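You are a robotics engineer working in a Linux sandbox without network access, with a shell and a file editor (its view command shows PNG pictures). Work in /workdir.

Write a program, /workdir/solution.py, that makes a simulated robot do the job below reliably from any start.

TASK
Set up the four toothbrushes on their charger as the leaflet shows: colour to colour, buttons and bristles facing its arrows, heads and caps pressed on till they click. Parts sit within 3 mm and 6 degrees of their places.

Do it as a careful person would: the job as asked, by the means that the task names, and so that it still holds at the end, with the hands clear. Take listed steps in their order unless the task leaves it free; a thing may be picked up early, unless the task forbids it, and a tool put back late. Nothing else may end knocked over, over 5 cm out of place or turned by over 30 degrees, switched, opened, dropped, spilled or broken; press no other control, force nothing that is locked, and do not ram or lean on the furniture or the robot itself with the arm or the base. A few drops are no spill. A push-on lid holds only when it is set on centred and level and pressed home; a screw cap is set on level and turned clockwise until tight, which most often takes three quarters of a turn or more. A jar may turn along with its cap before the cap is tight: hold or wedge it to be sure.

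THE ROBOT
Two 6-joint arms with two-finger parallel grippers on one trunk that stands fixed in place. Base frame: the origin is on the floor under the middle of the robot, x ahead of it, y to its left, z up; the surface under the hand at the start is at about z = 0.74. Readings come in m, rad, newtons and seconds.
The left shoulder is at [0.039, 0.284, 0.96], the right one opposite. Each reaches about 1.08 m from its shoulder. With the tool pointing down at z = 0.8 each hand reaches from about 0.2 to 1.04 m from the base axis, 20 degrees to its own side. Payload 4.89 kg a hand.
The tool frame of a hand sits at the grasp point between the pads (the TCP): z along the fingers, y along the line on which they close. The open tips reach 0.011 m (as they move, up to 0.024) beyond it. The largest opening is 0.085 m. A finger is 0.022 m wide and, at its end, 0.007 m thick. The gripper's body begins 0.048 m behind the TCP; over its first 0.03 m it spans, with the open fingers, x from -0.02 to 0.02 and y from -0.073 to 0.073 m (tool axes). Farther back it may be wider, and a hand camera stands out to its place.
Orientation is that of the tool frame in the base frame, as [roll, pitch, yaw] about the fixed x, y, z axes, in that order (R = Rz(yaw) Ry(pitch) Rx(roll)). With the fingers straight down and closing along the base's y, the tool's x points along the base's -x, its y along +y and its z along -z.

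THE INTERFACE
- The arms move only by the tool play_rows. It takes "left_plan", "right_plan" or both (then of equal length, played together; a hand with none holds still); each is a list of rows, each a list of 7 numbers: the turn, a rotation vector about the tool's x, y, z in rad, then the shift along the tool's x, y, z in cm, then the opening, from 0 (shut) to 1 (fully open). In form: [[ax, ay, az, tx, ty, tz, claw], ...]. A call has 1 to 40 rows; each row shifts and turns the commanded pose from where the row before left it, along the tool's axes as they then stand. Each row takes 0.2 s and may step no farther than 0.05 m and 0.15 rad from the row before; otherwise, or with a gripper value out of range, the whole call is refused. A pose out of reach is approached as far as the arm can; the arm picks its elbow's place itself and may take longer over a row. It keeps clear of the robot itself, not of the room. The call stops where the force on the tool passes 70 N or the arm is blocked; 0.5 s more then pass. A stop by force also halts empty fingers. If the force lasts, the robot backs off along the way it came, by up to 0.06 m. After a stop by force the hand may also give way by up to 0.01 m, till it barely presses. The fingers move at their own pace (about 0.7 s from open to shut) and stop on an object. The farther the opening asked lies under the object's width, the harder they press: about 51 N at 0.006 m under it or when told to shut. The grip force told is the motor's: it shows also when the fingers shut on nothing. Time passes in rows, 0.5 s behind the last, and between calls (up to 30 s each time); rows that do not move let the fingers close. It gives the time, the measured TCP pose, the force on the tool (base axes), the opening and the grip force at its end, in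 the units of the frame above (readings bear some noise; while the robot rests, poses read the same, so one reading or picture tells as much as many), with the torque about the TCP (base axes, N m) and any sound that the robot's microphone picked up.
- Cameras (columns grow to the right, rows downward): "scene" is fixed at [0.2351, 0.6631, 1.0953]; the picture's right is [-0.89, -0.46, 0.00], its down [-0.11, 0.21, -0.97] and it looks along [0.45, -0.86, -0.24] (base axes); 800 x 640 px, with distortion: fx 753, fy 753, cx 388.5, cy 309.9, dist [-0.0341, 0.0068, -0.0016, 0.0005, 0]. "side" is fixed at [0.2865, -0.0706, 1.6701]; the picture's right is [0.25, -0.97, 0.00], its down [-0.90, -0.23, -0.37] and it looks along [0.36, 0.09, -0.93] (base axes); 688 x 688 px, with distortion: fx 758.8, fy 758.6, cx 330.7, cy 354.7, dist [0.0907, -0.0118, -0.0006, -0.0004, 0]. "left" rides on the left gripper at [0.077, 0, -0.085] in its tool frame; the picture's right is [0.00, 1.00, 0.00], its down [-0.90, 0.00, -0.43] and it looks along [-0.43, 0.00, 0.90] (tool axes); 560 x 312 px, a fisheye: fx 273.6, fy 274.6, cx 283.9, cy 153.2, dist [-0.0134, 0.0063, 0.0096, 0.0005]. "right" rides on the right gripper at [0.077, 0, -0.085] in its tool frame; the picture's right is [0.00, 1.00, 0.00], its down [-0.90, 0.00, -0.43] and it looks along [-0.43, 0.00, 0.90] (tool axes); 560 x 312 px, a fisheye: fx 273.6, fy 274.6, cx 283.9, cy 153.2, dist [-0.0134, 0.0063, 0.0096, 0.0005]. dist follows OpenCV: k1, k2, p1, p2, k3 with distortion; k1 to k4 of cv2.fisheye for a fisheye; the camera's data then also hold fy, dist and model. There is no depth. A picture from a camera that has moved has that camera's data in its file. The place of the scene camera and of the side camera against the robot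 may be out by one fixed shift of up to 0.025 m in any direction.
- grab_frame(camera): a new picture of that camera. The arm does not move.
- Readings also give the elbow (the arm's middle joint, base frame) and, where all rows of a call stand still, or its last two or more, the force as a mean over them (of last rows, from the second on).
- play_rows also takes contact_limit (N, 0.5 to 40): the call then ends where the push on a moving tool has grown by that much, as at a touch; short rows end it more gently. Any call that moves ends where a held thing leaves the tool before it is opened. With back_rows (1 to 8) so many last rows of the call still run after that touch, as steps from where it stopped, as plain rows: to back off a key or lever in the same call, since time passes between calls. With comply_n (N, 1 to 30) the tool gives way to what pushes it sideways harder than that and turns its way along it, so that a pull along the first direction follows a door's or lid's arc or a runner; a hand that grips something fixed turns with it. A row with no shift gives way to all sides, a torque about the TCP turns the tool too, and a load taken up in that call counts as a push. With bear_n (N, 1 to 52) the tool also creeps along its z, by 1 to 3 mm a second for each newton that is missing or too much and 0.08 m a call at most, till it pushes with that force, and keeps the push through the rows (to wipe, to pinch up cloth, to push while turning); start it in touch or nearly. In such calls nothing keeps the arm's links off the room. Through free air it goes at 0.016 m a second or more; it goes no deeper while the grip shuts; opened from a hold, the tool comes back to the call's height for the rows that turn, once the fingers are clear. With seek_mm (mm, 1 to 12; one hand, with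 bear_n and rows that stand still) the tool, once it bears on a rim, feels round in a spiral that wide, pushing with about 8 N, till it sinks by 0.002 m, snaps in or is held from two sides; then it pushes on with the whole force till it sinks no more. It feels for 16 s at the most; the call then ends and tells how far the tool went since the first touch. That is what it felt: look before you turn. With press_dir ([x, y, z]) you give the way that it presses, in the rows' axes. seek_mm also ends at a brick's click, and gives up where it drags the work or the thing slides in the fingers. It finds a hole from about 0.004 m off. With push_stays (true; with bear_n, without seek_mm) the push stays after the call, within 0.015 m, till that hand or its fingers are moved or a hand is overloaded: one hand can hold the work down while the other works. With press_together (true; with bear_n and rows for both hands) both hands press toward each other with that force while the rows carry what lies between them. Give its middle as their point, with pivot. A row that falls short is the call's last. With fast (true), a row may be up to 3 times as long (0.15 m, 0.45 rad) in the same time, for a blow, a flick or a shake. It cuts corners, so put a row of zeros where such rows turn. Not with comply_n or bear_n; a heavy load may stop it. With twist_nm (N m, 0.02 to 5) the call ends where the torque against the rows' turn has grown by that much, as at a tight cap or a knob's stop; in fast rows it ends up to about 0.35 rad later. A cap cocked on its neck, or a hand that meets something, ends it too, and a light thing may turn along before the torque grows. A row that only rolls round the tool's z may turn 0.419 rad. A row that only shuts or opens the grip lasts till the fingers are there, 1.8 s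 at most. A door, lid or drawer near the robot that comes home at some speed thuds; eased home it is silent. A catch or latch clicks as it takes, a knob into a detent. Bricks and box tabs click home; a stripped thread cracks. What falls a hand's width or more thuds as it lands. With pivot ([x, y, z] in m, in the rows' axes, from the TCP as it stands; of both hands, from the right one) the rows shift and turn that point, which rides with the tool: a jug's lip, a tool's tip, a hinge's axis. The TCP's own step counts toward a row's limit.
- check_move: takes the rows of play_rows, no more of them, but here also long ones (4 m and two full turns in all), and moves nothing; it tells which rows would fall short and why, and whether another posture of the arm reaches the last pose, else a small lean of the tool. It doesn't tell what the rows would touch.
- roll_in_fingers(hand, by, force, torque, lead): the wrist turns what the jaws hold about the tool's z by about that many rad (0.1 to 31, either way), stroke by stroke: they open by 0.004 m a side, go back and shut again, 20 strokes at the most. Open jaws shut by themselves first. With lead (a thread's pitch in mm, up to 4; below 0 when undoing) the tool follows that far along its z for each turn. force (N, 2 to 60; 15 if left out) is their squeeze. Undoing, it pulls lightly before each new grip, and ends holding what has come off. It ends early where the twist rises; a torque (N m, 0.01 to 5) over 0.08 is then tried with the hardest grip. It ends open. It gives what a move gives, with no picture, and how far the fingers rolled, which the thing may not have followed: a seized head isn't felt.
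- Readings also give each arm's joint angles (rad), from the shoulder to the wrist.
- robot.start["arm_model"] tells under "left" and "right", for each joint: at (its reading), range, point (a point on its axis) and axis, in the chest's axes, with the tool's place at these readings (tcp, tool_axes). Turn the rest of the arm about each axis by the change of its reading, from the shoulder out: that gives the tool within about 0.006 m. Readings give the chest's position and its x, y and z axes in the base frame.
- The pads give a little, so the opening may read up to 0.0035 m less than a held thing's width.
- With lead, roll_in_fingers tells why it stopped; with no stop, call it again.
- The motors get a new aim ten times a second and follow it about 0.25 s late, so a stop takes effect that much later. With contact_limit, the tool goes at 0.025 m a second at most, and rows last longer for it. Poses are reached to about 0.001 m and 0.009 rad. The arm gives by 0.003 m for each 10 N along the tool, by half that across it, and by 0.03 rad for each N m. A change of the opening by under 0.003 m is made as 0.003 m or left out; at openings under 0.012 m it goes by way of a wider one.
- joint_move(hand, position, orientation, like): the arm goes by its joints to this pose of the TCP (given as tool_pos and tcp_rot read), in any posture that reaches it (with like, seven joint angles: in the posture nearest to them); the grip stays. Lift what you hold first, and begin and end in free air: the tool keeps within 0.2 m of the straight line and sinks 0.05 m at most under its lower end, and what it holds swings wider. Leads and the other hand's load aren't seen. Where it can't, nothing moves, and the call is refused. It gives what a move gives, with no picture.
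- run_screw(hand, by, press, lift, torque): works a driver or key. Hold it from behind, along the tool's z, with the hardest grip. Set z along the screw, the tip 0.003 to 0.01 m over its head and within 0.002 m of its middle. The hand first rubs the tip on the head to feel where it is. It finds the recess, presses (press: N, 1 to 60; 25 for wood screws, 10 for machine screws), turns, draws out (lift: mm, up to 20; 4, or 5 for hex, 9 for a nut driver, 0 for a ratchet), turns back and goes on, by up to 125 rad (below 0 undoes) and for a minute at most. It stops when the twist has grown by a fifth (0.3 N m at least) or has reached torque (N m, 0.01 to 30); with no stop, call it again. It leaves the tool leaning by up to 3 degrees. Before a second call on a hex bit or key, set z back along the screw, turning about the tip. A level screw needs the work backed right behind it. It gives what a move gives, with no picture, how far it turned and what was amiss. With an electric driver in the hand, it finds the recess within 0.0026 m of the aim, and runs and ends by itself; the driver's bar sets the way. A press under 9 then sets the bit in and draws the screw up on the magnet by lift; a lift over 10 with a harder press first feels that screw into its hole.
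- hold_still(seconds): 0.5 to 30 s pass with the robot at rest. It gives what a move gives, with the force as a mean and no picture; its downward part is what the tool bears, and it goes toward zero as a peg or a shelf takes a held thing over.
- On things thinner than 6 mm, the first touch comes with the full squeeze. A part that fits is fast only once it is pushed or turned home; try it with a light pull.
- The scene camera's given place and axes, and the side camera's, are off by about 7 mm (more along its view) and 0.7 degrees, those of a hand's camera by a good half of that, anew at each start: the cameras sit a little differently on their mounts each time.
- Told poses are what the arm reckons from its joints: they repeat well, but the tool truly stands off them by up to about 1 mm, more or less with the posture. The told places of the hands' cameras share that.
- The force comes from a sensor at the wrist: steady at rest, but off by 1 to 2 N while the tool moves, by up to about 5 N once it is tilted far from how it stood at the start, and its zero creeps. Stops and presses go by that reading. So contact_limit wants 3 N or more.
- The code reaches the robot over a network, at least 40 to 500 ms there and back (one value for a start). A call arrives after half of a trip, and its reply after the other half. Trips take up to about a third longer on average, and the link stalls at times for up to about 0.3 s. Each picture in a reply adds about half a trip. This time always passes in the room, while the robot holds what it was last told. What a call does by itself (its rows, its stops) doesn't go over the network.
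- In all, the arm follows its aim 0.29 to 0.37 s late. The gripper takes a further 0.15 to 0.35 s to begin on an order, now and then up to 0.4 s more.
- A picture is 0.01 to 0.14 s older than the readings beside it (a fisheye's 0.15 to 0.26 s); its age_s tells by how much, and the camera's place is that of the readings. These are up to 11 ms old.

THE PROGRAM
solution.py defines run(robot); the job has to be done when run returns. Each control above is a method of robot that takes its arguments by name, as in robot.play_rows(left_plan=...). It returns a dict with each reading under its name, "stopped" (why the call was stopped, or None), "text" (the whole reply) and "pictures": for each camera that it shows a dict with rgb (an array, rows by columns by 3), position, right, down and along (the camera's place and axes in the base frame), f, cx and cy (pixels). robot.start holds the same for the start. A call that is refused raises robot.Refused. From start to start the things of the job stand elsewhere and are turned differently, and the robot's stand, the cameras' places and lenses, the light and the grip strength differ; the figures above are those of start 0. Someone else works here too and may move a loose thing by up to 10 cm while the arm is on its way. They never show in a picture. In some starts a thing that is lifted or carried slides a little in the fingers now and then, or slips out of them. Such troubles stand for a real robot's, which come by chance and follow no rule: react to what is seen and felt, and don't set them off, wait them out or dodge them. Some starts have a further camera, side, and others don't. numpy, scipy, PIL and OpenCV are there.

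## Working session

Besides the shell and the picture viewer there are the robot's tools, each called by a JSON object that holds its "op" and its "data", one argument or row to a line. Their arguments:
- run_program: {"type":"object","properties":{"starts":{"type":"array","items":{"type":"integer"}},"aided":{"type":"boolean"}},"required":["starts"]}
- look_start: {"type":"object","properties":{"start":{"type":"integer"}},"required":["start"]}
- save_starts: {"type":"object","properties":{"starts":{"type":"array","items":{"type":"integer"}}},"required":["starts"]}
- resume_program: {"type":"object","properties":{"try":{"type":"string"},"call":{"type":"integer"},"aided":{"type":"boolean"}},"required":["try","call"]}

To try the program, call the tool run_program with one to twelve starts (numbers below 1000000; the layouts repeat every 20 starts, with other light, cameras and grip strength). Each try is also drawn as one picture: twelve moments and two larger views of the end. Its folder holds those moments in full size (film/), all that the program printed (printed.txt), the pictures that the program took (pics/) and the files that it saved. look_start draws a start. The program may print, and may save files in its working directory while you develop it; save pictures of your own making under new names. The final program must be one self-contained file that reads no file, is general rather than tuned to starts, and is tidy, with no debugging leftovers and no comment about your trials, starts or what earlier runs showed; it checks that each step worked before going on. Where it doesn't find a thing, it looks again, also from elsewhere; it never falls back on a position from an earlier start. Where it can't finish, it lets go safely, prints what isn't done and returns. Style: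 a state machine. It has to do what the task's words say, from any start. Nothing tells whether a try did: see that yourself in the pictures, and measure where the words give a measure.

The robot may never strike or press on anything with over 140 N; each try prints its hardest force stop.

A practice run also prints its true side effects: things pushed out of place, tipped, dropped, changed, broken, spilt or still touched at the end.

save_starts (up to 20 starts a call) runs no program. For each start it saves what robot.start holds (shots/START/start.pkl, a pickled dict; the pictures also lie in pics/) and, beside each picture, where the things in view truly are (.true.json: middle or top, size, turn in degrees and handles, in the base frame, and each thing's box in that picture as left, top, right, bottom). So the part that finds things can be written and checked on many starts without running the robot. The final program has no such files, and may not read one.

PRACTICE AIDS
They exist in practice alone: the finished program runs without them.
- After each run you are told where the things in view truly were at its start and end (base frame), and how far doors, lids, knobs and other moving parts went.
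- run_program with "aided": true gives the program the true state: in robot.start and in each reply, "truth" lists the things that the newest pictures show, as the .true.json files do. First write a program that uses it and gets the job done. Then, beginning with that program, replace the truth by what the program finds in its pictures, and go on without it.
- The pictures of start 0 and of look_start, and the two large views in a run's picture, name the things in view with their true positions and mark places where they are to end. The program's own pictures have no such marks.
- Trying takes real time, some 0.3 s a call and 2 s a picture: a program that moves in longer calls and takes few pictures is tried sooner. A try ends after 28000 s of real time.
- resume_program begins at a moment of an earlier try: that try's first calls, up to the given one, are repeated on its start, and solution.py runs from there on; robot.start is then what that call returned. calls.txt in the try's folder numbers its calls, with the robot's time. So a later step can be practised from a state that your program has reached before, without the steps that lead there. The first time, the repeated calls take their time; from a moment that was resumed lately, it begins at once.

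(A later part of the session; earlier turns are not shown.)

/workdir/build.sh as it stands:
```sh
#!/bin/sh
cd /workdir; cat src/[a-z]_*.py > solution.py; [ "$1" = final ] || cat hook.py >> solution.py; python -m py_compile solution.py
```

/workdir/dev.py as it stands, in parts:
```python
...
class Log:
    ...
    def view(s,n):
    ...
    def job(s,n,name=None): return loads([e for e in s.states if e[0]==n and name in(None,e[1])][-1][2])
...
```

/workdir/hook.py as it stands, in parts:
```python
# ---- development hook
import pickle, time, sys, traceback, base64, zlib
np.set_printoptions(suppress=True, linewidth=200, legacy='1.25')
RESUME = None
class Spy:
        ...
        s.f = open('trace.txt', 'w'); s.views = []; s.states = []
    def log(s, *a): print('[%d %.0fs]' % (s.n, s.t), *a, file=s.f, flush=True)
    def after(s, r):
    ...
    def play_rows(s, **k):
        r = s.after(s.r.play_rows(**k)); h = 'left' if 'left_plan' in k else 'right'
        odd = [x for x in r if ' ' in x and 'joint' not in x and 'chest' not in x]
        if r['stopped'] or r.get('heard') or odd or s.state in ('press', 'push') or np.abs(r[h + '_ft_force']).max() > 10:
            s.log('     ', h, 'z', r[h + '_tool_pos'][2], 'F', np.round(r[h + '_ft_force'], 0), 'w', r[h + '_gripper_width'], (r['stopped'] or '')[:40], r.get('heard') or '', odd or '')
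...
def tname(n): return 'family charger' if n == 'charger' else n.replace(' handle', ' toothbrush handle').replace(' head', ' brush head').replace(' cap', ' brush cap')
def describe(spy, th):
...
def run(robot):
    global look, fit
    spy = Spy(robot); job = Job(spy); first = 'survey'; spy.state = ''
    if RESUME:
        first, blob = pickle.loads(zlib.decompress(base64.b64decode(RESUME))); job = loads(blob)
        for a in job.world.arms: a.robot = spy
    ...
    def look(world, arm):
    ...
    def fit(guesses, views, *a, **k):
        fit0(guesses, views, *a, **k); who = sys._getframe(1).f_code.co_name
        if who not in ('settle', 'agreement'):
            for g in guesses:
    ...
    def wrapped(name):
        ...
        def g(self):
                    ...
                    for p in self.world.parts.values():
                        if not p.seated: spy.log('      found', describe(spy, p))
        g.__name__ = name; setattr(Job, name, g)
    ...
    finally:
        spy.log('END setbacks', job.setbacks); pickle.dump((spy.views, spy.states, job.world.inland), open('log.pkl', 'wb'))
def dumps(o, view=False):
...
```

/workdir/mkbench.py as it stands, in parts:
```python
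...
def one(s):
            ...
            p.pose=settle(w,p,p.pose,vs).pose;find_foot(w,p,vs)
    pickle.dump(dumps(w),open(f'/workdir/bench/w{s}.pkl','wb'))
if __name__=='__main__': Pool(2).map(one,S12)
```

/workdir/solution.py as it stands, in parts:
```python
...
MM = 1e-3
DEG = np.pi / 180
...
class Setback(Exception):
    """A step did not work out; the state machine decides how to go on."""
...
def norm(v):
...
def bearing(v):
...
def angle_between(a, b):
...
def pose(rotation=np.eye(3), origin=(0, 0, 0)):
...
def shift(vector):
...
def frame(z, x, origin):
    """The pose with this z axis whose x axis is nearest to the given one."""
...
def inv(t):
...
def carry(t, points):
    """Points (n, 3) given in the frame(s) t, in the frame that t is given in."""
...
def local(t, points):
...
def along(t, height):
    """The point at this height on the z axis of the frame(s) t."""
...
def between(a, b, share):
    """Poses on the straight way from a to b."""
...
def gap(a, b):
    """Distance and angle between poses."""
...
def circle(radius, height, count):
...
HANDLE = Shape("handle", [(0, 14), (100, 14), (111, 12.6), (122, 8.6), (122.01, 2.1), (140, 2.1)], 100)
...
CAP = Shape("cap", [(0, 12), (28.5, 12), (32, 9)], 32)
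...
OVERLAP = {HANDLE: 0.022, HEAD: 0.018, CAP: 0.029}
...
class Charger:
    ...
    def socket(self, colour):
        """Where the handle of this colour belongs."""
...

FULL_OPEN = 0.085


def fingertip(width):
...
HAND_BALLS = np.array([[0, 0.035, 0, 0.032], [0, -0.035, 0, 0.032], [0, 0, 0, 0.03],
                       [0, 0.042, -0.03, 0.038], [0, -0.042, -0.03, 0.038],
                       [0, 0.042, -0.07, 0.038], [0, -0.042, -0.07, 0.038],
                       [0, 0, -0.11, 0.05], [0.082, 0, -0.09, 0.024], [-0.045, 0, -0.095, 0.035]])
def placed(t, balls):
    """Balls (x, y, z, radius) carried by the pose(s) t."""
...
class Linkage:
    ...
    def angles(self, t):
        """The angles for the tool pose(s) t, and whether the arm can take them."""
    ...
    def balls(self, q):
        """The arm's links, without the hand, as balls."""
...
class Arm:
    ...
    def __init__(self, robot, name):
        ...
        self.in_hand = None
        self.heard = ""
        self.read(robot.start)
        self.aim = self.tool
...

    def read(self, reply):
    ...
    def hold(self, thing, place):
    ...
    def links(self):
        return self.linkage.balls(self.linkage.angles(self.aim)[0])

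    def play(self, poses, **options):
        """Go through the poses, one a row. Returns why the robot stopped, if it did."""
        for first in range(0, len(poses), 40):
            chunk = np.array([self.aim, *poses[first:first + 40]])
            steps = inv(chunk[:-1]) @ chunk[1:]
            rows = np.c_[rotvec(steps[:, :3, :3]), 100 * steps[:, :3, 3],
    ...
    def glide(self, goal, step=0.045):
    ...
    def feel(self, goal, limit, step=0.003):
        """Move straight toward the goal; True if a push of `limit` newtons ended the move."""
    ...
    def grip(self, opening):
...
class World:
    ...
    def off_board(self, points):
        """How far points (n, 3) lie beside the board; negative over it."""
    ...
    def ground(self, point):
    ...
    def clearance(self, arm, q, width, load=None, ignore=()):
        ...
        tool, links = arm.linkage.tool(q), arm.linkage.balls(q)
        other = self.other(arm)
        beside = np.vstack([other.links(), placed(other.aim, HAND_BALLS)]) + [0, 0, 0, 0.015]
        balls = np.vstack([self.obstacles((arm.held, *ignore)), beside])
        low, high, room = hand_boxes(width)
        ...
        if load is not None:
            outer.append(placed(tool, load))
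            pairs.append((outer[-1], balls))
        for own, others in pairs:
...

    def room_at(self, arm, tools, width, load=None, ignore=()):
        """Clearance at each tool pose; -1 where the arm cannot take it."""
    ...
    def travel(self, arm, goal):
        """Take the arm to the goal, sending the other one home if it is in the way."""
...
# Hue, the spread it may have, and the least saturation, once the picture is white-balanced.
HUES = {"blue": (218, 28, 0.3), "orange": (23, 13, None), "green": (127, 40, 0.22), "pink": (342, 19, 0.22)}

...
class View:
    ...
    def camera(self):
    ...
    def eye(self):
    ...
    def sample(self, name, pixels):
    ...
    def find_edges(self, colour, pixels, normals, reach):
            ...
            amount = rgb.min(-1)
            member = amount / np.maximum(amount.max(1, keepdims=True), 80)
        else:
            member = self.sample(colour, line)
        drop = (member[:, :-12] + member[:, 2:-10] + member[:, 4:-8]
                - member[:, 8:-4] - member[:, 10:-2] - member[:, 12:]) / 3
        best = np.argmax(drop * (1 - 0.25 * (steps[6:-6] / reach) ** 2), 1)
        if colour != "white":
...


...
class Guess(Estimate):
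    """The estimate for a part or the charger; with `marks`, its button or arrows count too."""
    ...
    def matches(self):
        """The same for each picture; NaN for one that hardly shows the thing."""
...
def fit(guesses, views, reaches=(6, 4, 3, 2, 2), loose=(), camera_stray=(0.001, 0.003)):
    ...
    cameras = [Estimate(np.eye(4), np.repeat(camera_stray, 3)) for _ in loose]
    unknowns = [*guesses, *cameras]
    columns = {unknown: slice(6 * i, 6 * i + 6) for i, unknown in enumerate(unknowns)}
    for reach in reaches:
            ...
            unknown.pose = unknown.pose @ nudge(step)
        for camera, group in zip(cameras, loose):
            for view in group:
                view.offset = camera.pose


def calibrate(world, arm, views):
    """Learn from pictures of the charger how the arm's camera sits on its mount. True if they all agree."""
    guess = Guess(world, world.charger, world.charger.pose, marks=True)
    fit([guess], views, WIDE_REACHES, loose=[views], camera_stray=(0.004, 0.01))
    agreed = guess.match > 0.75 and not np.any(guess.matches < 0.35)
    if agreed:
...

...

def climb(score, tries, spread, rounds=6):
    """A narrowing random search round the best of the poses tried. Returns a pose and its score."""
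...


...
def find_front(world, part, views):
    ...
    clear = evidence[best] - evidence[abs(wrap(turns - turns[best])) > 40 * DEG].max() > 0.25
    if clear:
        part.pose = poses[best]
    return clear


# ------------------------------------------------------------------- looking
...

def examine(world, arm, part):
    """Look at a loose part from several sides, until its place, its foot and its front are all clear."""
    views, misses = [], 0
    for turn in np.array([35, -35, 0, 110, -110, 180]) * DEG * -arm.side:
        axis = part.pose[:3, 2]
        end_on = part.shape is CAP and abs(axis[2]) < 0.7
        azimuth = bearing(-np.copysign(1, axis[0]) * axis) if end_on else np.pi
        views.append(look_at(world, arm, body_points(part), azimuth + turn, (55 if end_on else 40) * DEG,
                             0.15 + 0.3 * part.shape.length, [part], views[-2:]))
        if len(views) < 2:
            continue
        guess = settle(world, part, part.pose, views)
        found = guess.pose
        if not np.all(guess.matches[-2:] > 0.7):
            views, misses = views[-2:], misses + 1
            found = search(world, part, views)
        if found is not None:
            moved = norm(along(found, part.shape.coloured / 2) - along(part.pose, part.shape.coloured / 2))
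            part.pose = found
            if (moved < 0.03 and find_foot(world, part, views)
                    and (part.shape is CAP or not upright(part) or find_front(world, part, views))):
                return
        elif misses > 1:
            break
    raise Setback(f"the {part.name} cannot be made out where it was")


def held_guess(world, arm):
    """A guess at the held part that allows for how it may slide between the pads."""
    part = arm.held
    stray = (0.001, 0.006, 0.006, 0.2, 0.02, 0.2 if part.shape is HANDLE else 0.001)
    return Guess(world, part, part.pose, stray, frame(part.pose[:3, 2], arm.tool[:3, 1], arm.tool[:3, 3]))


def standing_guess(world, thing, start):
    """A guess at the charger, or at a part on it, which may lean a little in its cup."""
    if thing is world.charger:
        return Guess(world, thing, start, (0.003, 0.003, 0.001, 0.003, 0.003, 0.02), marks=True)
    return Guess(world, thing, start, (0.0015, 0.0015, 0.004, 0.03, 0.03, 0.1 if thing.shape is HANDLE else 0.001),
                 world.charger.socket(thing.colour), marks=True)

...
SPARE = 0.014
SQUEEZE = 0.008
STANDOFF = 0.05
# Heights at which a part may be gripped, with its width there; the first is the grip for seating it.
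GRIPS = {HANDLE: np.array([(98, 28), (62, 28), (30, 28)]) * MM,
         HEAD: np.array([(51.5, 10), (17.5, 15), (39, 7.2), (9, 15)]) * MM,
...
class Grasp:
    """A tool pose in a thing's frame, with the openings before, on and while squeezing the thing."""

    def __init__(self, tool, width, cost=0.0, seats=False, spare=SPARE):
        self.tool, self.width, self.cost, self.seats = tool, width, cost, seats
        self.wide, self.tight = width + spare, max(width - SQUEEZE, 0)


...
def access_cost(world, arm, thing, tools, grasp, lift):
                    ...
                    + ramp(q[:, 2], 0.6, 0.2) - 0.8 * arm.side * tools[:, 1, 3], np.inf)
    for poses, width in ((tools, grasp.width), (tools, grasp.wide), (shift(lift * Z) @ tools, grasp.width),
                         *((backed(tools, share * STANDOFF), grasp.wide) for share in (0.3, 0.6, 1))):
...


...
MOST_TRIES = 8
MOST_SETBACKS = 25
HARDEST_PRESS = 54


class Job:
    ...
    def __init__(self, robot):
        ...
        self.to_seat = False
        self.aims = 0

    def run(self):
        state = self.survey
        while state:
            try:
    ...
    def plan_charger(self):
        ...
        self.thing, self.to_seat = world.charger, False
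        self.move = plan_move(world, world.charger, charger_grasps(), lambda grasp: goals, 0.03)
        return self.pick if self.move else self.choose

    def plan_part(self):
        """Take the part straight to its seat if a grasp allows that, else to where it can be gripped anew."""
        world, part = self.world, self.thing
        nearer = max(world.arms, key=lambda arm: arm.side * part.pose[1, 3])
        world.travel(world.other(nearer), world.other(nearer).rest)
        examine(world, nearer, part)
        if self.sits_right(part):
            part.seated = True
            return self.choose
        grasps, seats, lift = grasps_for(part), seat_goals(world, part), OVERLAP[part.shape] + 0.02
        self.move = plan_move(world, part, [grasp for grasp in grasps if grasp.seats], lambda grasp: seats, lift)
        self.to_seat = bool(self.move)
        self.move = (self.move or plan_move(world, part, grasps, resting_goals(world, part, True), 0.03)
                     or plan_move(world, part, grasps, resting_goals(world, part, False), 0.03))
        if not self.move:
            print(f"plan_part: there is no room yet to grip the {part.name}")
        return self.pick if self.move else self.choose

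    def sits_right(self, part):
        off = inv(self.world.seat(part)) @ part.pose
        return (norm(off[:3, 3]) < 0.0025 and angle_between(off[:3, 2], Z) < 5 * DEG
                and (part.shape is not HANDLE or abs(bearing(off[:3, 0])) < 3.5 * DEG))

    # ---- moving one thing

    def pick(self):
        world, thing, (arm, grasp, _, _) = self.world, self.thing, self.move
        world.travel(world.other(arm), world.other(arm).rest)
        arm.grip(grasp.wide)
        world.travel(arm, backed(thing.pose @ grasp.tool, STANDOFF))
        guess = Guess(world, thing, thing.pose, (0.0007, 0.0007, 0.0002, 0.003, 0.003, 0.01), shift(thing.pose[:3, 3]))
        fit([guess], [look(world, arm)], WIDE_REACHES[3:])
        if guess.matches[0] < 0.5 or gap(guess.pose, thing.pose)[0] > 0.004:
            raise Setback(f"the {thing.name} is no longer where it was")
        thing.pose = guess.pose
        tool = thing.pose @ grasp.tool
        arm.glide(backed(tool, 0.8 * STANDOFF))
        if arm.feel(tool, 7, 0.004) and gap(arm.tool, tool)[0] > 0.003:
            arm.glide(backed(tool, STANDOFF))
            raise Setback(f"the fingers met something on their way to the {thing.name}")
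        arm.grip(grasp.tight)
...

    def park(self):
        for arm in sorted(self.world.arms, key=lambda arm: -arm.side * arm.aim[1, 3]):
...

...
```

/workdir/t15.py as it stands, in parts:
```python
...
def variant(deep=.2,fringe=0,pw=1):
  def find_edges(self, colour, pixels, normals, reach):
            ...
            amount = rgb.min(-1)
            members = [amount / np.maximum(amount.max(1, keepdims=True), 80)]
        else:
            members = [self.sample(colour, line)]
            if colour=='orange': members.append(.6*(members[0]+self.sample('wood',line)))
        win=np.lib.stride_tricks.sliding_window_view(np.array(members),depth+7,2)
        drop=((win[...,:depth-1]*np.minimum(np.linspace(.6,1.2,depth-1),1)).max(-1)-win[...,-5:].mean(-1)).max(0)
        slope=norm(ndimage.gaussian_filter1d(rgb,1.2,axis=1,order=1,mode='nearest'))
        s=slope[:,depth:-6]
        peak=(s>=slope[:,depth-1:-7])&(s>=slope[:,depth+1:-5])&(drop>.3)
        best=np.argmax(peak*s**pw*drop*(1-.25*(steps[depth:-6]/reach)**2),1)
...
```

```bash
cd /workdir && cat > ed.py <<'E'
def sub(f,a,b,n=1):
    f='/workdir/'+(f if f.endswith('.py') else __import__('glob').glob('src/'+f+'_*.py',root_dir='/workdir')[0]);s=open(f).read()
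    assert s.count(a)>=1 and (n==0 or s.count(a)==n),(f,s.count(a),a)
    open(f,'w').write(s.replace(a,b))
def span(f,a,b,new):
    f='/workdir/'+(f if f.endswith('.py') else __import__('glob').glob('src/'+f+'_*.py',root_dir='/workdir')[0]);s=open(f).read()
    assert s.count(a)==1,(f,s.count(a),a)
    i=s.index(a);j=s.index(b,i+1) if b else len(s)
    open(f,'w').write(s[:i]+new+s[j:])
E
python - <<'E'
from ed import *
# ---- motion
sub('b','FULL_OPEN = 0.085\n','FULL_OPEN = 0.085\nSAG = 0.018  # Room kept under a carried thing, in case it slides down in the fingers.\n')
sub('b','        self.heard = ""\n','        self.claims = []  # Poses that the other arm has to leave free.\n        self.heard = ""\n')
sub('b','''        return self.linkage.balls(self.linkage.angles(self.aim)[0])
''','''        return self.linkage.balls(self.linkage.angles(self.aim)[0])

    def space(self):
        """Balls round the arm and its hand, where they are and where they claim to go."""
        tools = np.array([self.aim, *self.claims])
        return np.vstack([*self.linkage.balls(self.linkage.angles(tools)[0]), *placed(tools, HAND_BALLS)])
''')
sub('b','''        other = self.other(arm)
        beside = np.vstack([other.links(), placed(other.aim, HAND_BALLS)]) + [0, 0, 0, 0.015]
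''','''        beside = self.other(arm).space() + [0, 0, 0, 0.015]
''')
sub('b','''            outer.append(placed(tool, load))
''','''            outer.append(np.concatenate([placed(tool, load), placed(shift(-SAG * Z) @ tool, load)], 1))
''')
# ---- view
sub('c','"green": (127, 40, 0.22)','"green": (120, 48, 0.22)')
span('c','''        else:
            member = self.sample(colour, line)''','''        best = np.argmax(drop''','''        else:
            members = [self.sample(colour, line)]
        if colour == "orange":  # In a glare it is as pale as the wood.
            members.append(0.6 * (members[0] + self.sample("wood", line)))
        drop = np.max([each[:, :-12] + each[:, 2:-10] + each[:, 4:-8] - each[:, 8:-4] - each[:, 10:-2] - each[:, 12:]
                       for each in members], 0) / 3
''')
sub('c','member = amount / np.maximum(amount.max(1, keepdims=True), 80)','members = [amount / np.maximum(amount.max(1, keepdims=True), 80)]')
sub('c','''    unknowns = [*guesses, *cameras]
''','''    for camera, group in zip(cameras, loose):
        camera.pose = group[0].offset
    unknowns = [*guesses, *cameras]
''')
# ---- look
span('e','def examine(',None,'''def examine(world, arm, part):
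    """Look at a part from several sides, until its place, its foot and its front are all clear. Returns the views."""
    views, misses = [], 0
    for turn in np.array([35, -35, 0, 110, -110, 180]) * DEG * -arm.side:
        axis = part.pose[:3, 2]
        end_on = part.shape is CAP and abs(axis[2]) < 0.7
        azimuth = bearing(-np.copysign(1, axis[0]) * axis) if end_on else np.pi
        views.append(look_at(world, arm, body_points(part), azimuth + turn, (55 if end_on else 40) * DEG,
                             0.15 + 0.3 * part.shape.length, [part], views[-2:]))
        if len(views) < 2:
            continue
        guess = settle(world, part, part.pose, views)
        found = guess.pose
        if not (np.all(guess.matches[-2:] > 0.55) and np.mean(guess.matches[-2:]) > 0.7):
            views, misses = views[-2:], misses + 1
            found = search(world, part, views)
        if found is not None:
            moved = norm(along(found, part.shape.coloured / 2) - along(part.pose, part.shape.coloured / 2))
            part.pose = found
            if (moved < 0.03 and find_foot(world, part, views)
                    and (part.shape is CAP or not upright(part) or find_front(world, part, views))):
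                return views
        elif misses > 2:
            break
    raise Setback(f"the {part.name} cannot be made out where it was")


def check_neighbours(world, part, views):
    """Follow the loose parts round this one that the pictures no longer show where they were."""
    for other in world.parts.values():
        if other is part or other.seated or other.pose is None or gap(other.pose, part.pose)[0] > 0.2:
            continue
        guess = Guess(world, other, other.pose, (0.002, 0.002, 0.001, 0.02, 0.02, 0.02))
        fit([guess], views, (3, 2))
        if np.all(guess.matches < 0.3):
            found = search(world, other, views)
            other.pose = other.pose if found is None else found


def held_guess(world, arm):
    """A guess at the held part that allows for how it may slide between the pads."""
    part = arm.held
    closing = arm.tool[:3, 1] if abs(arm.in_hand[1, 2]) < 0.7 else arm.tool[:3, 0]
    stray = (0.001, 0.006, 0.006, 0.2, 0.02, 0.05 if part.shape is HANDLE else 0.001)
    return Guess(world, part, part.pose, stray, frame(part.pose[:3, 2], closing, arm.tool[:3, 3]))


def standing_guess(world, thing):
    """A guess at the charger, or at a part on it, which may lean a little in its cup."""
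    if thing is world.charger:
        return Guess(world, thing, thing.pose, (0.003, 0.003, 3e-4, 0.001, 0.001, 0.02), marks=True)
    stray = (0.0015, 0.0015, 0.004, 0.03, 0.03, 0.1 if thing.shape is HANDLE else 0.001)
    return Guess(world, thing, thing.pose, stray, world.charger.socket(thing.colour), marks=True)


def watch(world, arm, points, ignore):
    """Pictures of what the arm holds: two by the other hand's camera, from different sides, and one by its own."""
    watcher, views = world.other(arm), []
    for azimuth in (50, 140):
        views.append(look_at(world, watcher, points, watcher.side * azimuth * DEG, 55 * DEG, 0.2, ignore, views))
    return views + [look(world, arm)]


def measure_held(world, arm, views, mate=None):
    """Learn how the part sits in the fingers, and just where its mate stands. True if the pictures agree."""
    part = arm.held
    to_middle = arm.in_hand @ shift(part.shape.coloured / 2 * Z)
    slid, _ = climb(lambda tools: likeness(part, views, tools @ to_middle), arm.tool[None],
                    (0.008, 0.001, 0.008, 0, 0.3, 0), rounds=8)
    guesses = [held_guess(world, arm) for _ in range(3)]
    guesses[2].pose = slid @ arm.in_hand
    for guess, reaches in zip(guesses, (WIDE_REACHES[4:], WIDE_REACHES, WIDE_REACHES[3:])):
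        fit([guess], views, reaches)
    held = guesses[np.argmax(np.array([guess.match for guess in guesses]) + [0.03, 0, 0])]
    if mate:
        held.marks, below = True, standing_guess(world, mate)
        fit([held, below], views, WIDE_REACHES[3:], loose=[[view] for view in views if view.arm is not arm])
        if below.match < 0.5:
            raise Setback(f"the {mate.name} is no longer where it was")
        mate.pose = below.pose
    if held.match > 0.5:
        arm.hold(part, held.pose)
    return held.match > 0.65 and not np.any(held.matches < 0.4)
''')
# ---- plan
sub('f','SQUEEZE = 0.008\nSTANDOFF = 0.05\n','STANDOFF = 0.05\nLIFT = 0.052\n')
sub('f','with the openings before, on and while squeezing the thing','with the openings on the thing and on the way to it')
sub('f','self.wide, self.tight = width + spare, max(width - SQUEEZE, 0)','self.wide = width + spare')
sub('f',', lift)',')',0)
sub('f','shift(lift * Z)','shift(LIFT * Z)')
# ---- job
sub('z','''                guess = Guess(world, world.charger, world.charger.pose, marks=True)
                fit([guess], self.views, WIDE_REACHES[2:])
''','''                guess = settle_charger(world, self.views)
''')
sub('d','def climb(','''def settle_charger(world, views):
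    """Fit the charger, as standing flat unless it lies across the board's edge or on something. Returns the guess."""
    free = Guess(world, world.charger, world.charger.pose, marks=True)
    fit([free], views, WIDE_REACHES[2:])
    place = free.pose[:3, 3]
    flat = Guess(world, world.charger, frame(Z, free.pose[:3, 0], np.r_[place[:2], world.ground(place)]),
                 (0.01, 0.01, 3e-4, 1e-4, 1e-4, 0.1), marks=True)
    fit([flat], views)
    on_board = world.off_board(carry(free.pose, world.charger.balls[:, :3])) < 0
    return flat if on_board.all() == on_board.any() and flat.match > free.match - 0.06 else free


def climb(''')
sub('z','lambda grasp: goals, 0.03)','lambda grasp: goals)')
span('z','    def plan_part(self):','    def park(self):','''    def plan_part(self):
        """Take the part straight to its seat if a grasp allows that, else to where it can be gripped anew."""
        world, part = self.world, self.thing
        nearer = max(world.arms, key=lambda arm: arm.side * part.pose[1, 3])
        world.travel(world.other(nearer), world.other(nearer).rest)
        views = examine(world, nearer, part)
        if self.sits_right(part, views):
            part.seated = True
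            return self.choose
        check_neighbours(world, part, views)
        grasps, seats = grasps_for(part), seat_goals(world, part)
        self.move = plan_move(world, part, [grasp for grasp in grasps if grasp.seats], lambda grasp: seats)
        self.to_seat = bool(self.move)
        self.move = (self.move or plan_move(world, part, grasps, resting_goals(world, part, True))
                     or plan_move(world, part, grasps, resting_goals(world, part, False)))
        if not self.move:
            print(f"plan_part: there is no room yet to grip the {part.name}")
        return self.pick if self.move else self.choose

    def plan_again(self):
        if self.thing is self.world.charger:
            return self.survey
        self.thing.tries += 0.5
        return self.plan_part if self.thing.tries < MOST_TRIES else self.choose

    def sits_right(self, part, views):
        """Measure a part that is near its seat against what bears it."""
        world, mate = self.world, self.world.mate(part)
        if gap(world.seat(part), part.pose)[0] > 0.01:
            return False
        above, below = standing_guess(world, part), standing_guess(world, mate)
        fit([above, below], views)
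        if min(above.match, below.match) > 0.6:
            part.pose, mate.pose = above.pose, below.pose
        off = inv(world.seat(part)) @ part.pose
        return (norm(off[:3, 3]) < 0.0025 and angle_between(off[:3, 2], Z) < 5 * DEG
                and (part.shape is not HANDLE or abs(bearing(off[:3, 0])) < 3.5 * DEG))

    # ---- moving one thing

    def pick(self):
        world, thing, (arm, grasp, _, _) = self.world, self.thing, self.move
        world.travel(world.other(arm), world.other(arm).rest)
        arm.grip(grasp.wide)
        world.travel(arm, backed(thing.pose @ grasp.tool, STANDOFF))
        guess = Guess(world, thing, thing.pose, (0.0007, 0.0007, 0.0002, 0.003, 0.003, 0.01), shift(thing.pose[:3, 3]))
        fit([guess], [look(world, arm)], WIDE_REACHES[3:])
        if not guess.matches[0] < 0.45 and gap(guess.pose, thing.pose)[0] < 0.004:
            thing.pose = guess.pose
        elif gap(self.doubted, thing.pose)[0] > 0.003:  # Unless a second look has just found it in this very place.
            self.doubted = thing.pose
            print(f"pick: the {thing.name} does not show where it was")
            return self.plan_again
        tool = thing.pose @ grasp.tool
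        arm.glide(backed(tool, 0.8 * STANDOFF))
        if arm.feel(tool, 7, 0.004) and gap(arm.tool, tool)[0] > 0.003:
            arm.glide(backed(tool, STANDOFF))
            raise Setback(f"the fingers met something on their way to the {thing.name}")
        arm.grip(0)
        if not -0.004 < arm.width - grasp.width < 0.12 * grasp.width:
            print(f"pick: the grip on the {thing.name} is {arm.width / MM:.1f} mm wide")
            self.let_go(arm)
            return self.plan_again
        arm.hold(thing, arm.tool @ inv(grasp.tool))
        arm.glide(shift(LIFT * Z) @ arm.aim, 0.012)
        self.aims = 0
        return self.line_up if self.to_seat else self.set_down

    def hover(self, arm, tool):
        """Hold the thing over where this tool pose puts it, and keep the way there and away again free."""
        self.world.travel(arm, shift(LIFT * Z) @ tool)
        arm.claims = [tool, backed(tool, STANDOFF)]
        if arm.width < EMPTY:
            raise Setback(f"the {arm.held.name} has slipped out")

    def set_down(self):
        world, thing, (arm, _, goal, _) = self.world, self.thing, self.move
        self.hover(arm, goal @ inv(arm.in_hand))
        if thing is not world.charger:
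            if not measure_held(world, arm, watch(world, arm, body_points(thing), [thing])):
                raise Setback(f"the {thing.name} does not show in the fingers")
            world.travel(world.other(arm), world.other(arm).rest)
            self.hover(arm, goal @ inv(arm.in_hand))
        tool = goal @ inv(arm.in_hand)
        if not arm.feel(shift(0.008 * Z) @ tool, 7, 0.005):
            arm.feel(shift(-0.008 * Z) @ tool, 6 if thing is world.charger else 3.5, 0.0015)
        self.let_go(arm)
        return self.plan_again

    def over_seat(self, arm, height):
        """The tool pose that holds the part this far over its seat."""
        seat = self.world.seat(arm.held)
        if arm.held.shape is CAP:
            seat = frame(seat[:3, 2], self.move.goal[:3, 0], seat[:3, 3])
        return seat @ shift(np.multiply.outer(height, Z)) @ inv(arm.in_hand)

    def line_up(self):
        """Hold the part over its seat, and measure one against the other with both cameras."""
        world, part, arm = self.world, self.thing, self.move.arm
        mate, overlap = world.mate(part), OVERLAP[part.shape]
        self.aims += 1
        if self.aims > 4:
            raise Setback(f"the {part.name} does not go on")
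        self.hover(arm, self.over_seat(arm, 0))
        points = np.vstack([body_points(part, 0, 0.8), carry(world.seat(part), circle(0.012, overlap, 8))
                            if mate is world.charger else body_points(mate, 0.5, 0.9)])
        if not measure_held(world, arm, watch(world, arm, points, [part, mate]), mate):
            return self.line_up
        path = self.over_seat(arm, np.linspace(0, LIFT, 5))
        if world.room_at(arm, path, arm.width).min() < 0:
            world.travel(world.other(arm), world.other(arm).rest)
            if world.room_at(arm, path, arm.width).min() < 0:
                raise Setback(f"the {part.name} has slid too far in the fingers")
            return self.line_up
        distance, angle = gap(arm.aim, path[-1])
        return self.slide_on if distance < 0.008 and angle < 8 * DEG else self.line_up

    def slide_on(self):
        """Lower the part until it meets resistance, and see that it has entered."""
        world, part, arm = self.world, self.thing, self.move.arm
        overlap = OVERLAP[part.shape]
        self.unloaded, arm.heard = arm.force, ""
        if not arm.feel(self.over_seat(arm, overlap + 0.006), 8, 0.005):
            arm.feel(self.over_seat(arm, -0.008), 15, 0.0025)
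        seen = measure_held(world, arm, [look(world, each) for each in world.arms], world.mate(part))
        off = local(world.seat(part), part.pose[None, :3, 3])[0]
        print("OFF", off * 1e3, seen)
        if "snap" in arm.heard or (norm(off[:2]) < 0.004 and off[2] < (0.005 if part.shape is HANDLE else overlap - 0.003)):
            return self.press
        arm.glide(shift((overlap + 0.01 - off[2]) * Z) @ arm.aim, 0.008)
        return self.line_up

    def press(self):
        """Press a head or cap harder, step by step, until it clicks; then let go."""
        part, arm = self.thing, self.move.arm
        axis = self.world.seat(part)[:3, 2]
        for _ in range(0 if part.shape is HANDLE else 16):
            if "snap" in arm.heard or (arm.force - self.unloaded) @ axis > HARDEST_PRESS:
                break
            if arm.play(shift(np.outer([-0.001, -0.0025], axis)) @ arm.aim):
                break
        arm.play(between(arm.aim, arm.tool, np.array([0.4, 0.8, 1])))
        self.let_go(arm)
        return self.verify

    def verify(self):
        world, part, arm = self.world, self.thing, self.move.arm
        world.travel(world.other(arm), world.other(arm).rest)
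        if "snap" in arm.heard and part.shape is not HANDLE:
            part.seated, part.pose = True, world.seat(part)
            views = []
            for turn in (-35, 35):
                views.append(look_at(world, arm, body_points(part), np.pi + turn * DEG, 55 * DEG, 0.17, [part], views))
            self.sits_right(part, views)
        else:
            part.seated = self.sits_right(part, examine(world, arm, part))
        return self.choose

    def let_go(self, arm):
        arm.held, arm.claims = None, []
        arm.grip(max(self.move.grasp.wide, min(arm.width + 0.008, FULL_OPEN)))
        arm.glide(backed(arm.aim, STANDOFF), 0.015)

    # ---- ending, and going on after a setback

    def inspect(self):
        return self.finish

    def recover(self):
        """Put down what is still held, then look at everything afresh."""
        world = self.world
        for arm in (arm for arm in world.arms if arm.held):
            thing, arm.claims = arm.held, []
            arm.play([arm.aim] * 4)
            if arm.width < EMPTY:
                thing.pose, arm.held = (thing.pose if thing is world.charger else None), None
                continue
            if self.to_seat:
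                self.to_seat = False
                world.travel(world.other(arm), world.other(arm).rest)
                grasp = Grasp(inv(arm.in_hand), self.move.grasp.width)
                for standing in (True, False):
                    cost, goal = cheapest_goal(world, arm, thing, grasp, resting_goals(world, thing, standing)(grasp))
                    if np.isfinite(cost):
                        self.move = Move(arm, grasp, goal, cost)
                        return self.set_down
            self.lower(arm)
        return self.survey

    def lower(self, arm):
        """Let down what the arm holds just where it is."""
        arm.feel(shift((self.world.table - arm.aim[2, 3]) * Z) @ arm.aim, 5, 0.004)
        self.let_go(arm)

''')
sub('z','MOST_SETBACKS = 25\n','MOST_SETBACKS = 25\nEMPTY = 0.003  # Shut fingers that stand closer than this hold nothing.\n')
sub('z','''        self.aims = 0

    def run''','''        self.aims = 0
        self.doubted = np.eye(4)
        self.unloaded = np.zeros(3)

    def run''')
sub('d','''    if clear:
        part.pose = poses[best]
''','''    if clear:
        guess = Guess(world, part, poses[best], (3e-4, 3e-4, 3e-4, 0.002, 0.002, 0.1), marks=True)
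        fit([guess], views, (3, 2, 2))
        part.pose = guess.pose
''')
# ---- hook
sub('hook.py',"and 'chest' not in x]","and 'chest' not in x and 'mean' not in x and 'stopped' not in x]")
sub('hook.py',"('press', 'push')","('press', 'push', 'slide_on')")
sub('hook.py',"    global look, fit\n","    global look, fit, print, MOST_SETBACKS\n    MOST_SETBACKS = 6\n")
sub('hook.py',"def log(s, *a): print(","def log(s, *a): builtins.print(")
sub('hook.py',"import pickle,","import builtins, pickle,")
sub('hook.py',"    if RESUME:\n        first","    print = lambda *a: spy.log('   NOTE', *a)\n    if RESUME:\n        first")
sub('hook.py',"if who not in ('settle', 'agreement'):","if who not in ('settle', 'agreement', 'check_neighbours', 'find_front') and not (who == 'measure_held' and len(guesses) == 1 and spy.state != 'set_down'):")
sub('hook.py',"if not p.seated: spy.log('      found', describe(spy, p))","t = spy.truth.get(tname(p.name))\n                        if p.pose is None or (t and norm(along(p.pose, p.shape.length / 2) - t['centre']) > .003): spy.log('      MISFOUND', describe(spy, p))")
sub('hook.py',"spy.log('END setbacks', job.setbacks);","spy.log('END setbacks', job.setbacks); builtins.print('setbacks', job.setbacks, 'open', [p.name for p in job.world.parts.values() if not p.seated]);")
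E
grep -n "tight\b" src/*.py | head; ./build.sh; cat t11.py fake.py | head -40; python -m pyflakes solution.py 2>&1 | head
```

```text
src/b_motion.py:327:        tight = self.clearance(arm, np.array([start, finish]), arm.width, load)
src/b_motion.py:328:        if not able[1] or tight[1] < room:
src/b_motion.py:336:            wanted = np.minimum((tight - 0.002 + 0.04 * away).min(1), 0.015)
from dev import *
import dev
from fake import Fake
s=int(sys.argv[1])
A,V=data(s);j=Job(Fake(s));w=j.world;w.charger.pose=A['left'].chg;j.views=[v for v in V if v.tag=='survey']
s0=dev.settle;se=dev.search;L=[]
def settle(w,p,t,vs):
    g=s0(w,p,t,vs);L.append(g);return g
def search(w,p,vs):
    L.clear();r=se(w,p,vs)
    if r is None:
        print(p.name,V[12].truth[nm(p.name)]['centre'])
        for g in L: print('  ',along(g.pose,p.shape.length/2).round(3),round(g.match,2),g.matches.round(2))
    return r
dev.settle=settle;dev.search=search
j.identify()
"""A kinematic stand-in for the robot, to catch plain errors offline."""
import numpy as np
from scipy.spatial.transform import Rotation as Rot
from tr import load
class Fake:
    class Refused(Exception): pass
    def __init__(s,n):
        d,T=load(n);s.start=dict(d,truth=list(T.values()));s.n=0;s.rows=0
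        s.P={h:[Rot.from_euler('xyz',d[h+'_tcp_rot']).as_matrix(),np.array(d[h+'_tool_pos'])] for h in('left','right')};s.st=dict(s.start)
    def play_rows(s,**k):
        s.n+=1
        for h in s.P:
            for r in k.get(h+'_plan',[]):
                r=np.array(r);assert np.linalg.norm(r[:3])<=0.15 and np.linalg.norm(r[3:6])<=5,r
                R,p=s.P[h];s.P[h]=[R@Rot.from_rotvec(r[:3]).as_matrix(),p+R@r[3:6]/100];s.rows+=1
                s.st[h+'_gripper_width']=r[6]*0.085
            s.st[h+'_tcp_rot']=Rot.from_matrix(s.P[h][0]).as_euler('xyz');s.st[h+'_tool_pos']=s.P[h][1]
        return dict(s.st)
    def grab_frame(s,camera): return s.start
python3.13: No module named pyflakes
```

{"op": "run_program", "data": {
  "starts": [0,1,2,3],
  "aided": true
}}

```text
start 0: the program ran to its end; ended at 1126 s after 460 calls; force stops 0; side effects: none; picture: runs/008_start0/film.png
truly, at the start (base frame, m): family charger middle [0.533, 0.009, 0.769], turned -39.0 degrees; blue toothbrush handle middle [0.688, 0.165, 0.82], turned -65.0 degrees; orange toothbrush handle middle [0.588, 0.166, 0.82], turned -130.0 degrees; green toothbrush handle middle [0.738, 0.245, 0.82], turned -40.0 degrees; pink toothbrush handle middle [0.638, 0.246, 0.82], turned -105.0 degrees; blue brush head middle [0.684, -0.225, 0.785], turned -120.0 degrees; blue brush cap middle [0.771, -0.209, 0.762], turned 37.0 degrees; orange brush head middle [0.594, -0.314, 0.785], turned -55.0 degrees; orange brush cap middle [0.784, 0.145, 0.762], turned -100.0 degrees; green brush head middle [0.594, -0.224, 0.785], turned -80.0 degrees; green brush cap middle [0.733, -0.152, 0.762], turned 158.0 degrees; pink brush head middle [0.684, -0.315, 0.785], turned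 -140.0 degrees; pink brush cap middle [0.789, -0.018, 0.762], turned -20.0 degrees; toothbrush board middle [0.686, -0.035, 0.751], turned -90.0 degrees
truly, at the end (base frame, m): family charger middle [0.434, -0.041, 0.759], turned -90.0 degrees; blue toothbrush handle middle [0.44, 0.049, 0.826], turned -93.0 degrees; orange toothbrush handle middle [0.44, -0.011, 0.826], turned -90.0 degrees; green toothbrush handle middle [0.738, 0.245, 0.82], turned -40.0 degrees; pink toothbrush handle middle [0.44, -0.13, 0.826], turned -90.0 degrees; blue brush head middle [0.684, -0.225, 0.785], turned -120.0 degrees; blue brush cap middle [0.771, -0.209, 0.762], turned 148.0 degrees; orange brush head middle [0.594, -0.314, 0.785], turned -55.0 degrees; orange brush cap middle [0.785, 0.145, 0.762], turned 156.0 degrees; green brush head middle [0.594, -0.224, 0.785], turned -80.0 degrees; green brush cap middle [0.734, -0.152, 0.762], turned -68.0 degrees; pink brush head middle [0.684, -0.315, 0.785], turned -140.0 degrees; pink brush cap middle [0.789, -0.018, 0.762], turned -158.0 degrees
truly, parts that move: entrance handle turns from 0 (shut) to 35 (open) degrees: -0 at the start, -0 to -0 on the way, -0 at the end
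setbacks 6 open ['blue handle', 'green handle', 'blue head', 'orange head', 'green head', 'pink head', 'blue cap', 'orange cap', 'green cap', 'pink cap']

start 1: the program ran to its end; ended at 1498 s after 629 calls; force stops 0; side effects: none; picture: runs/008_start1/film.png
truly, at the start (base frame, m): family charger middle [0.637, -0.146, 0.769], turned 56.0 degrees; blue toothbrush handle middle [0.737, 0.039, 0.82], turned -66.0 degrees; orange toothbrush handle middle [0.637, 0.041, 0.82], turned -131.0 degrees; green toothbrush handle middle [0.789, 0.118, 0.82], turned -41.0 degrees; pink toothbrush handle middle [0.689, 0.12, 0.82], turned -106.0 degrees; blue brush head middle [0.73, -0.351, 0.785], turned -121.0 degrees; blue brush cap middle [0.827, 0.024, 0.762], turned -46.0 degrees; orange brush head middle [0.638, -0.44, 0.785], turned -56.0 degrees; orange brush cap middle [0.823, -0.183, 0.762], turned 119.0 degrees; green brush head middle [0.64, -0.35, 0.785], turned -81.0 degrees; green brush cap middle [0.795, -0.37, 0.762], turned -33.0 degrees; pink brush head middle [0.728, -0.441, 0.785], turned -141.0 degrees; pink brush cap middle [0.883, -0.332, 0.762], turned -1.0 degrees; toothbrush board middle [0.733, -0.161, 0.751], turned -91.0 degrees
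truly, at the end (base frame, m): family charger middle [0.474, -0.161, 0.759], turned -90.0 degrees; blue toothbrush handle middle [0.48, -0.071, 0.826], turned -91.0 degrees; orange toothbrush handle middle [0.48, -0.13, 0.826], turned -90.0 degrees; green toothbrush handle middle [0.48, -0.191, 0.826], turned -90.0 degrees; pink toothbrush handle middle [0.48, -0.25, 0.826], turned -90.0 degrees; blue brush head middle [0.73, -0.351, 0.785], turned -121.0 degrees; blue brush cap middle [0.827, 0.024, 0.762], turned -46.0 degrees; orange brush head middle [0.48, -0.13, 0.923], turned -90.0 degrees; orange brush cap middle [0.823, -0.183, 0.762], turned 119.0 degrees; green brush head middle [0.64, -0.35, 0.785], turned -81.0 degrees; green brush cap middle [0.795, -0.37, 0.762], turned -32.0 degrees; pink brush head middle [0.728, -0.441, 0.785], turned -141.0 degrees; pink brush cap middle [0.883, -0.332, 0.762], turned -1.0 degrees
truly, parts that move: entrance handle turns from 0 (shut) to 35 (open) degrees: -0 at the start, -0 to -0 on the way, -0 at the end
setbacks 6 open ['blue head', 'orange head', 'green head', 'pink head', 'blue cap', 'orange cap', 'green cap', 'pink cap']

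start 2: the program ran to its end; ended at 1146 s after 474 calls; force stops 0; side effects: none; picture: runs/008_start2/film.png
truly, at the start (base frame, m): family charger middle [0.616, 0.078, 0.768], turned 54.0 degrees; blue toothbrush handle middle [0.786, 0.258, 0.82], turned -66.0 degrees; orange toothbrush handle middle [0.686, 0.26, 0.82], turned -131.0 degrees; green toothbrush handle middle [0.837, 0.338, 0.82], turned -41.0 degrees; pink toothbrush handle middle [0.737, 0.339, 0.82], turned -106.0 degrees; blue brush head middle [0.779, -0.132, 0.785], turned -121.0 degrees; blue brush cap middle [0.89, -0.031, 0.762], turned -173.0 degrees; orange brush head middle [0.687, -0.22, 0.785], turned -56.0 degrees; orange brush cap middle [0.879, 0.267, 0.762], turned -20.0 degrees; green brush head middle [0.689, -0.13, 0.785], turned -81.0 degrees; green brush cap middle [0.812, 0.028, 0.762], turned 22.0 degrees; pink brush head middle [0.777, -0.222, 0.785], turned -141.0 degrees; pink brush cap middle [0.803, -0.056, 0.762], turned 150.0 degrees
truly, at the end (base frame, m): family charger middle [0.514, 0.0, 0.759], turned -90.0 degrees; blue toothbrush handle middle [0.52, 0.09, 0.826], turned -91.0 degrees; orange toothbrush handle middle [0.52, 0.031, 0.826], turned -92.0 degrees; green toothbrush handle middle [0.521, -0.03, 0.826], turned -92.0 degrees; pink toothbrush handle middle [0.521, -0.09, 0.826], turned -90.0 degrees; blue brush head middle [0.779, -0.132, 0.785], turned -121.0 degrees; blue brush cap middle [0.89, -0.031, 0.762], turned -173.0 degrees; orange brush head middle [0.52, 0.031, 0.923], turned -90.0 degrees; orange brush cap middle [0.879, 0.267, 0.762], turned -20.0 degrees; green brush head middle [0.689, -0.13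, 0.785], turned -81.0 degrees; green brush cap middle [0.812, 0.028, 0.762], turned 22.0 degrees; pink brush head middle [0.777, -0.222, 0.785], turned -141.0 degrees; pink brush cap middle [0.803, -0.056, 0.762], turned 150.0 degrees
truly, parts that move: entrance handle turns from 0 (shut) to 35 (open) degrees: -0 at the start, -0 to -0 on the way, -0 at the end
setbacks 6 open ['blue head', 'orange head', 'green head', 'pink head', 'blue cap', 'orange cap', 'green cap', 'pink cap']

start 3: the program ran to its end; ended at 1116 s after 491 calls; force stops 0; side effects: none; picture: runs/008_start3/film.png
truly, at the start (base frame, m): family charger middle [0.548, -0.096, 0.769], turned 174.0 degrees; blue toothbrush handle middle [0.638, 0.153, 0.82], turned -66.0 degrees; orange toothbrush handle middle [0.538, 0.155, 0.82], turned -131.0 degrees; green toothbrush handle middle [0.689, 0.232, 0.82], turned -41.0 degrees; pink toothbrush handle middle [0.589, 0.234, 0.82], turned -106.0 degrees; blue brush head middle [0.631, -0.237, 0.785], turned -121.0 degrees; blue brush cap middle [0.759, -0.003, 0.762], turned -37.0 degrees; orange brush head middle [0.539, -0.326, 0.785], turned -56.0 degrees; orange brush cap middle [0.773, -0.084, 0.762], turned 115.0 degrees; green brush head middle [0.541, -0.236, 0.785], turned -81.0 degrees; green brush cap middle [0.651, -0.016, 0.762], turned -108.0 degrees; pink brush head middle [0.629, -0.327, 0.785], turned -141.0 degrees; pink brush cap middle [0.675, -0.276, 0.762], turned 154.0 degrees; toothbrush board middle [0.634, -0.047, 0.751], turned -91.0 degrees
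truly, at the end (base frame, m): family charger middle [0.375, -0.04, 0.759], turned -90.0 degrees; blue toothbrush handle middle [0.38, 0.05, 0.826], turned -92.0 degrees; orange toothbrush handle middle [0.381, -0.01, 0.826], turned -89.0 degrees; green toothbrush handle middle [0.689, 0.232, 0.82], turned -41.0 degrees; pink toothbrush handle middle [0.38, -0.13, 0.826], turned -90.0 degrees; blue brush head middle [0.631, -0.237, 0.785], turned -121.0 degrees; blue brush cap middle [0.759, -0.003, 0.762], turned -37.0 degrees; orange brush head middle [0.539, -0.326, 0.785], turned -56.0 degrees; orange brush cap middle [0.773, -0.084, 0.762], turned 115.0 degrees; green brush head middle [0.541, -0.236, 0.785], turned -81.0 degrees; green brush cap middle [0.651, -0.016, 0.762], turned -108.0 degrees; pink brush head middle [0.629, -0.327, 0.785], turned -141.0 degrees; pink brush cap middle [0.675, -0.276, 0.762], turned 154.0 degrees
truly, parts that move: entrance handle turns from 0 (shut) to 35 (open) degrees: -0 at the start, -0 to -0 on the way, -0 at the end
setbacks 6 open ['blue handle', 'green handle', 'blue head', 'orange head', 'green head', 'pink head', 'blue cap', 'orange cap', 'green cap', 'pink cap']
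```

```bash
cd /workdir && for s in 0 1 2 3; do echo == $s; grep -E "SETB|NOTE" runs/008_start$s/trace.txt | grep -v "NOTE [a-z_]*: the.*\(go on\|look from\)" | cut -c1-130; done
```

```text
== 0
[57 133s] SETBACK the right arm stopped on its way: stopped in row 6 (right hand): the held thing left the tool; the commanded pos
[57 133s]    NOTE pick: the right arm stopped on its way: stopped in row 6 (right hand): the held thing left the tool; the command
[147 329s]    NOTE OFF [ 0.999184   -0.02752775 -0.3512554 ] True
[175 392s]    NOTE OFF [ 0.01456459 -0.2695275   0.51329776] True
[203 458s]    NOTE OFF [-14.29825982 -17.28796852   4.80920968] True
[225 520s] SETBACK the blue handle does not go on
[258 600s]    NOTE OFF [-12.34564029 -15.22192789   3.52241433] True
[280 664s] SETBACK the blue handle does not go on
[301 719s]    NOTE pick: the blue handle does not show where it was
[323 772s]    NOTE OFF [-13.42493276 -17.10705884   4.89640285] True
[345 831s] SETBACK the blue handle does not go on
[378 910s]    NOTE OFF [-15.35216668 -18.79890147   5.95965958] True
[400 971s] SETBACK the blue handle does not go on
[433 1051s]    NOTE OFF [-14.64657387 -17.84379527   4.99347248] True
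[455 1113s] SETBACK the blue handle does not go on
[460 1125s]    NOTE Not done: blue handle, green handle, blue head, orange head, green head, pink head, blue cap, orange cap, gree
== 1
[229 500s]    NOTE OFF [-0.87086638 -0.14479111  0.05514359] True
[257 567s]    NOTE OFF [0.37437144 0.25276521 0.02854762] True
[285 631s]    NOTE OFF [-17.014731   -22.99695364   8.44013239] True
[307 686s] SETBACK the blue handle does not go on
[340 761s]    NOTE OFF [-1.14516073 -0.8210013   0.16047056] True
[368 826s]    NOTE OFF [-7.86058919 -9.47006351  1.24344135] True
[389 881s] SETBACK the green handle does not go on
[421 963s]    NOTE OFF [ 0.33411163 -0.130279   -0.63308295] True
[468 1087s] SETBACK the orange head does not go on
[519 1210s] SETBACK the orange head does not go on
[571 1346s] SETBACK the orange head does not go on
[623 1484s] SETBACK the orange head does not go on
[629 1498s]    NOTE Not done: blue head, orange head, green head, pink head, blue cap, orange cap, green cap, pink cap
== 2
[128 305s] SETBACK the orange handle does not go on
[178 437s] SETBACK the orange handle does not go on
[211 516s]    NOTE OFF [0.51107966 0.71668486 0.30180893] True
[230 561s] SETBACK the left arm stopped on its way: stopped in row 14 (left hand): the held thing left the tool; the commanded pos
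[230 561s]    NOTE line_up: the left arm stopped on its way: stopped in row 14 (left hand): the held thing left the tool; the comm
[280 680s]    NOTE OFF [-1.70782403 -3.14204471  0.375645  ] True
[298 725s] SETBACK no clear way for the left arm
[298 725s]    NOTE line_up: no clear way for the left arm
[321 778s] SETBACK the left arm stopped on its way: stopped in row 8 (left hand): the held thing left the tool; the commanded pose
[321 778s]    NOTE pick: the left arm stopped on its way: stopped in row 8 (left hand): the held thing left the tool; the commande
[393 948s]    NOTE OFF [0.34635709 0.20062288 0.50843733] True
[421 1015s]    NOTE OFF [-0.35941953  0.1840899  -0.06728153] True
[468 1131s] SETBACK the orange head does not go on
[474 1146s]    NOTE Not done: blue head, orange head, green head, pink head, blue cap, orange cap, green cap, pink cap
== 3
[111 239s]    NOTE OFF [ 0.93722349  0.14406399 -0.001849  ] True
[139 297s]    NOTE OFF [0.52552481 0.71979121 0.47786029] True
[167 355s]    NOTE OFF [-4.26918543 -9.54241267  1.51743722] True
[189 411s] SETBACK the blue handle does not go on
[222 487s]    NOTE OFF [ -2.62000392 -17.82843375   3.21435939] True
[244 538s] SETBACK the blue handle does not go on
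[277 612s]    NOTE OFF [ -1.5289734  -14.93929115   1.62122792] True
[295 648s]    NOTE OFF [ -0.96209731 -11.89143149   1.77540844] True
[303 666s] SETBACK the blue handle does not go on
[323 718s]    NOTE pick: the blue handle does not show where it was
[343 761s]    NOTE OFF [ -3.32367924 -17.35803636   2.95993083] False
[365 812s] SETBACK the blue handle does not go on
[406 918s]    NOTE OFF [ -3.78617496 -17.81115567   3.57193625] True
[424 954s]    NOTE OFF [ -2.63014587 -16.56439578   2.8228968 ] False
[432 972s] SETBACK the blue handle does not go on
[464 1044s]    NOTE OFF [ -4.11374625 -10.34441793   1.58040691] True
[486 1104s] SETBACK the blue handle does not go on
[491 1116s]    NOTE Not done: blue handle, green handle, blue head, orange head, green head, pink head, blue cap, orange cap, gree
```

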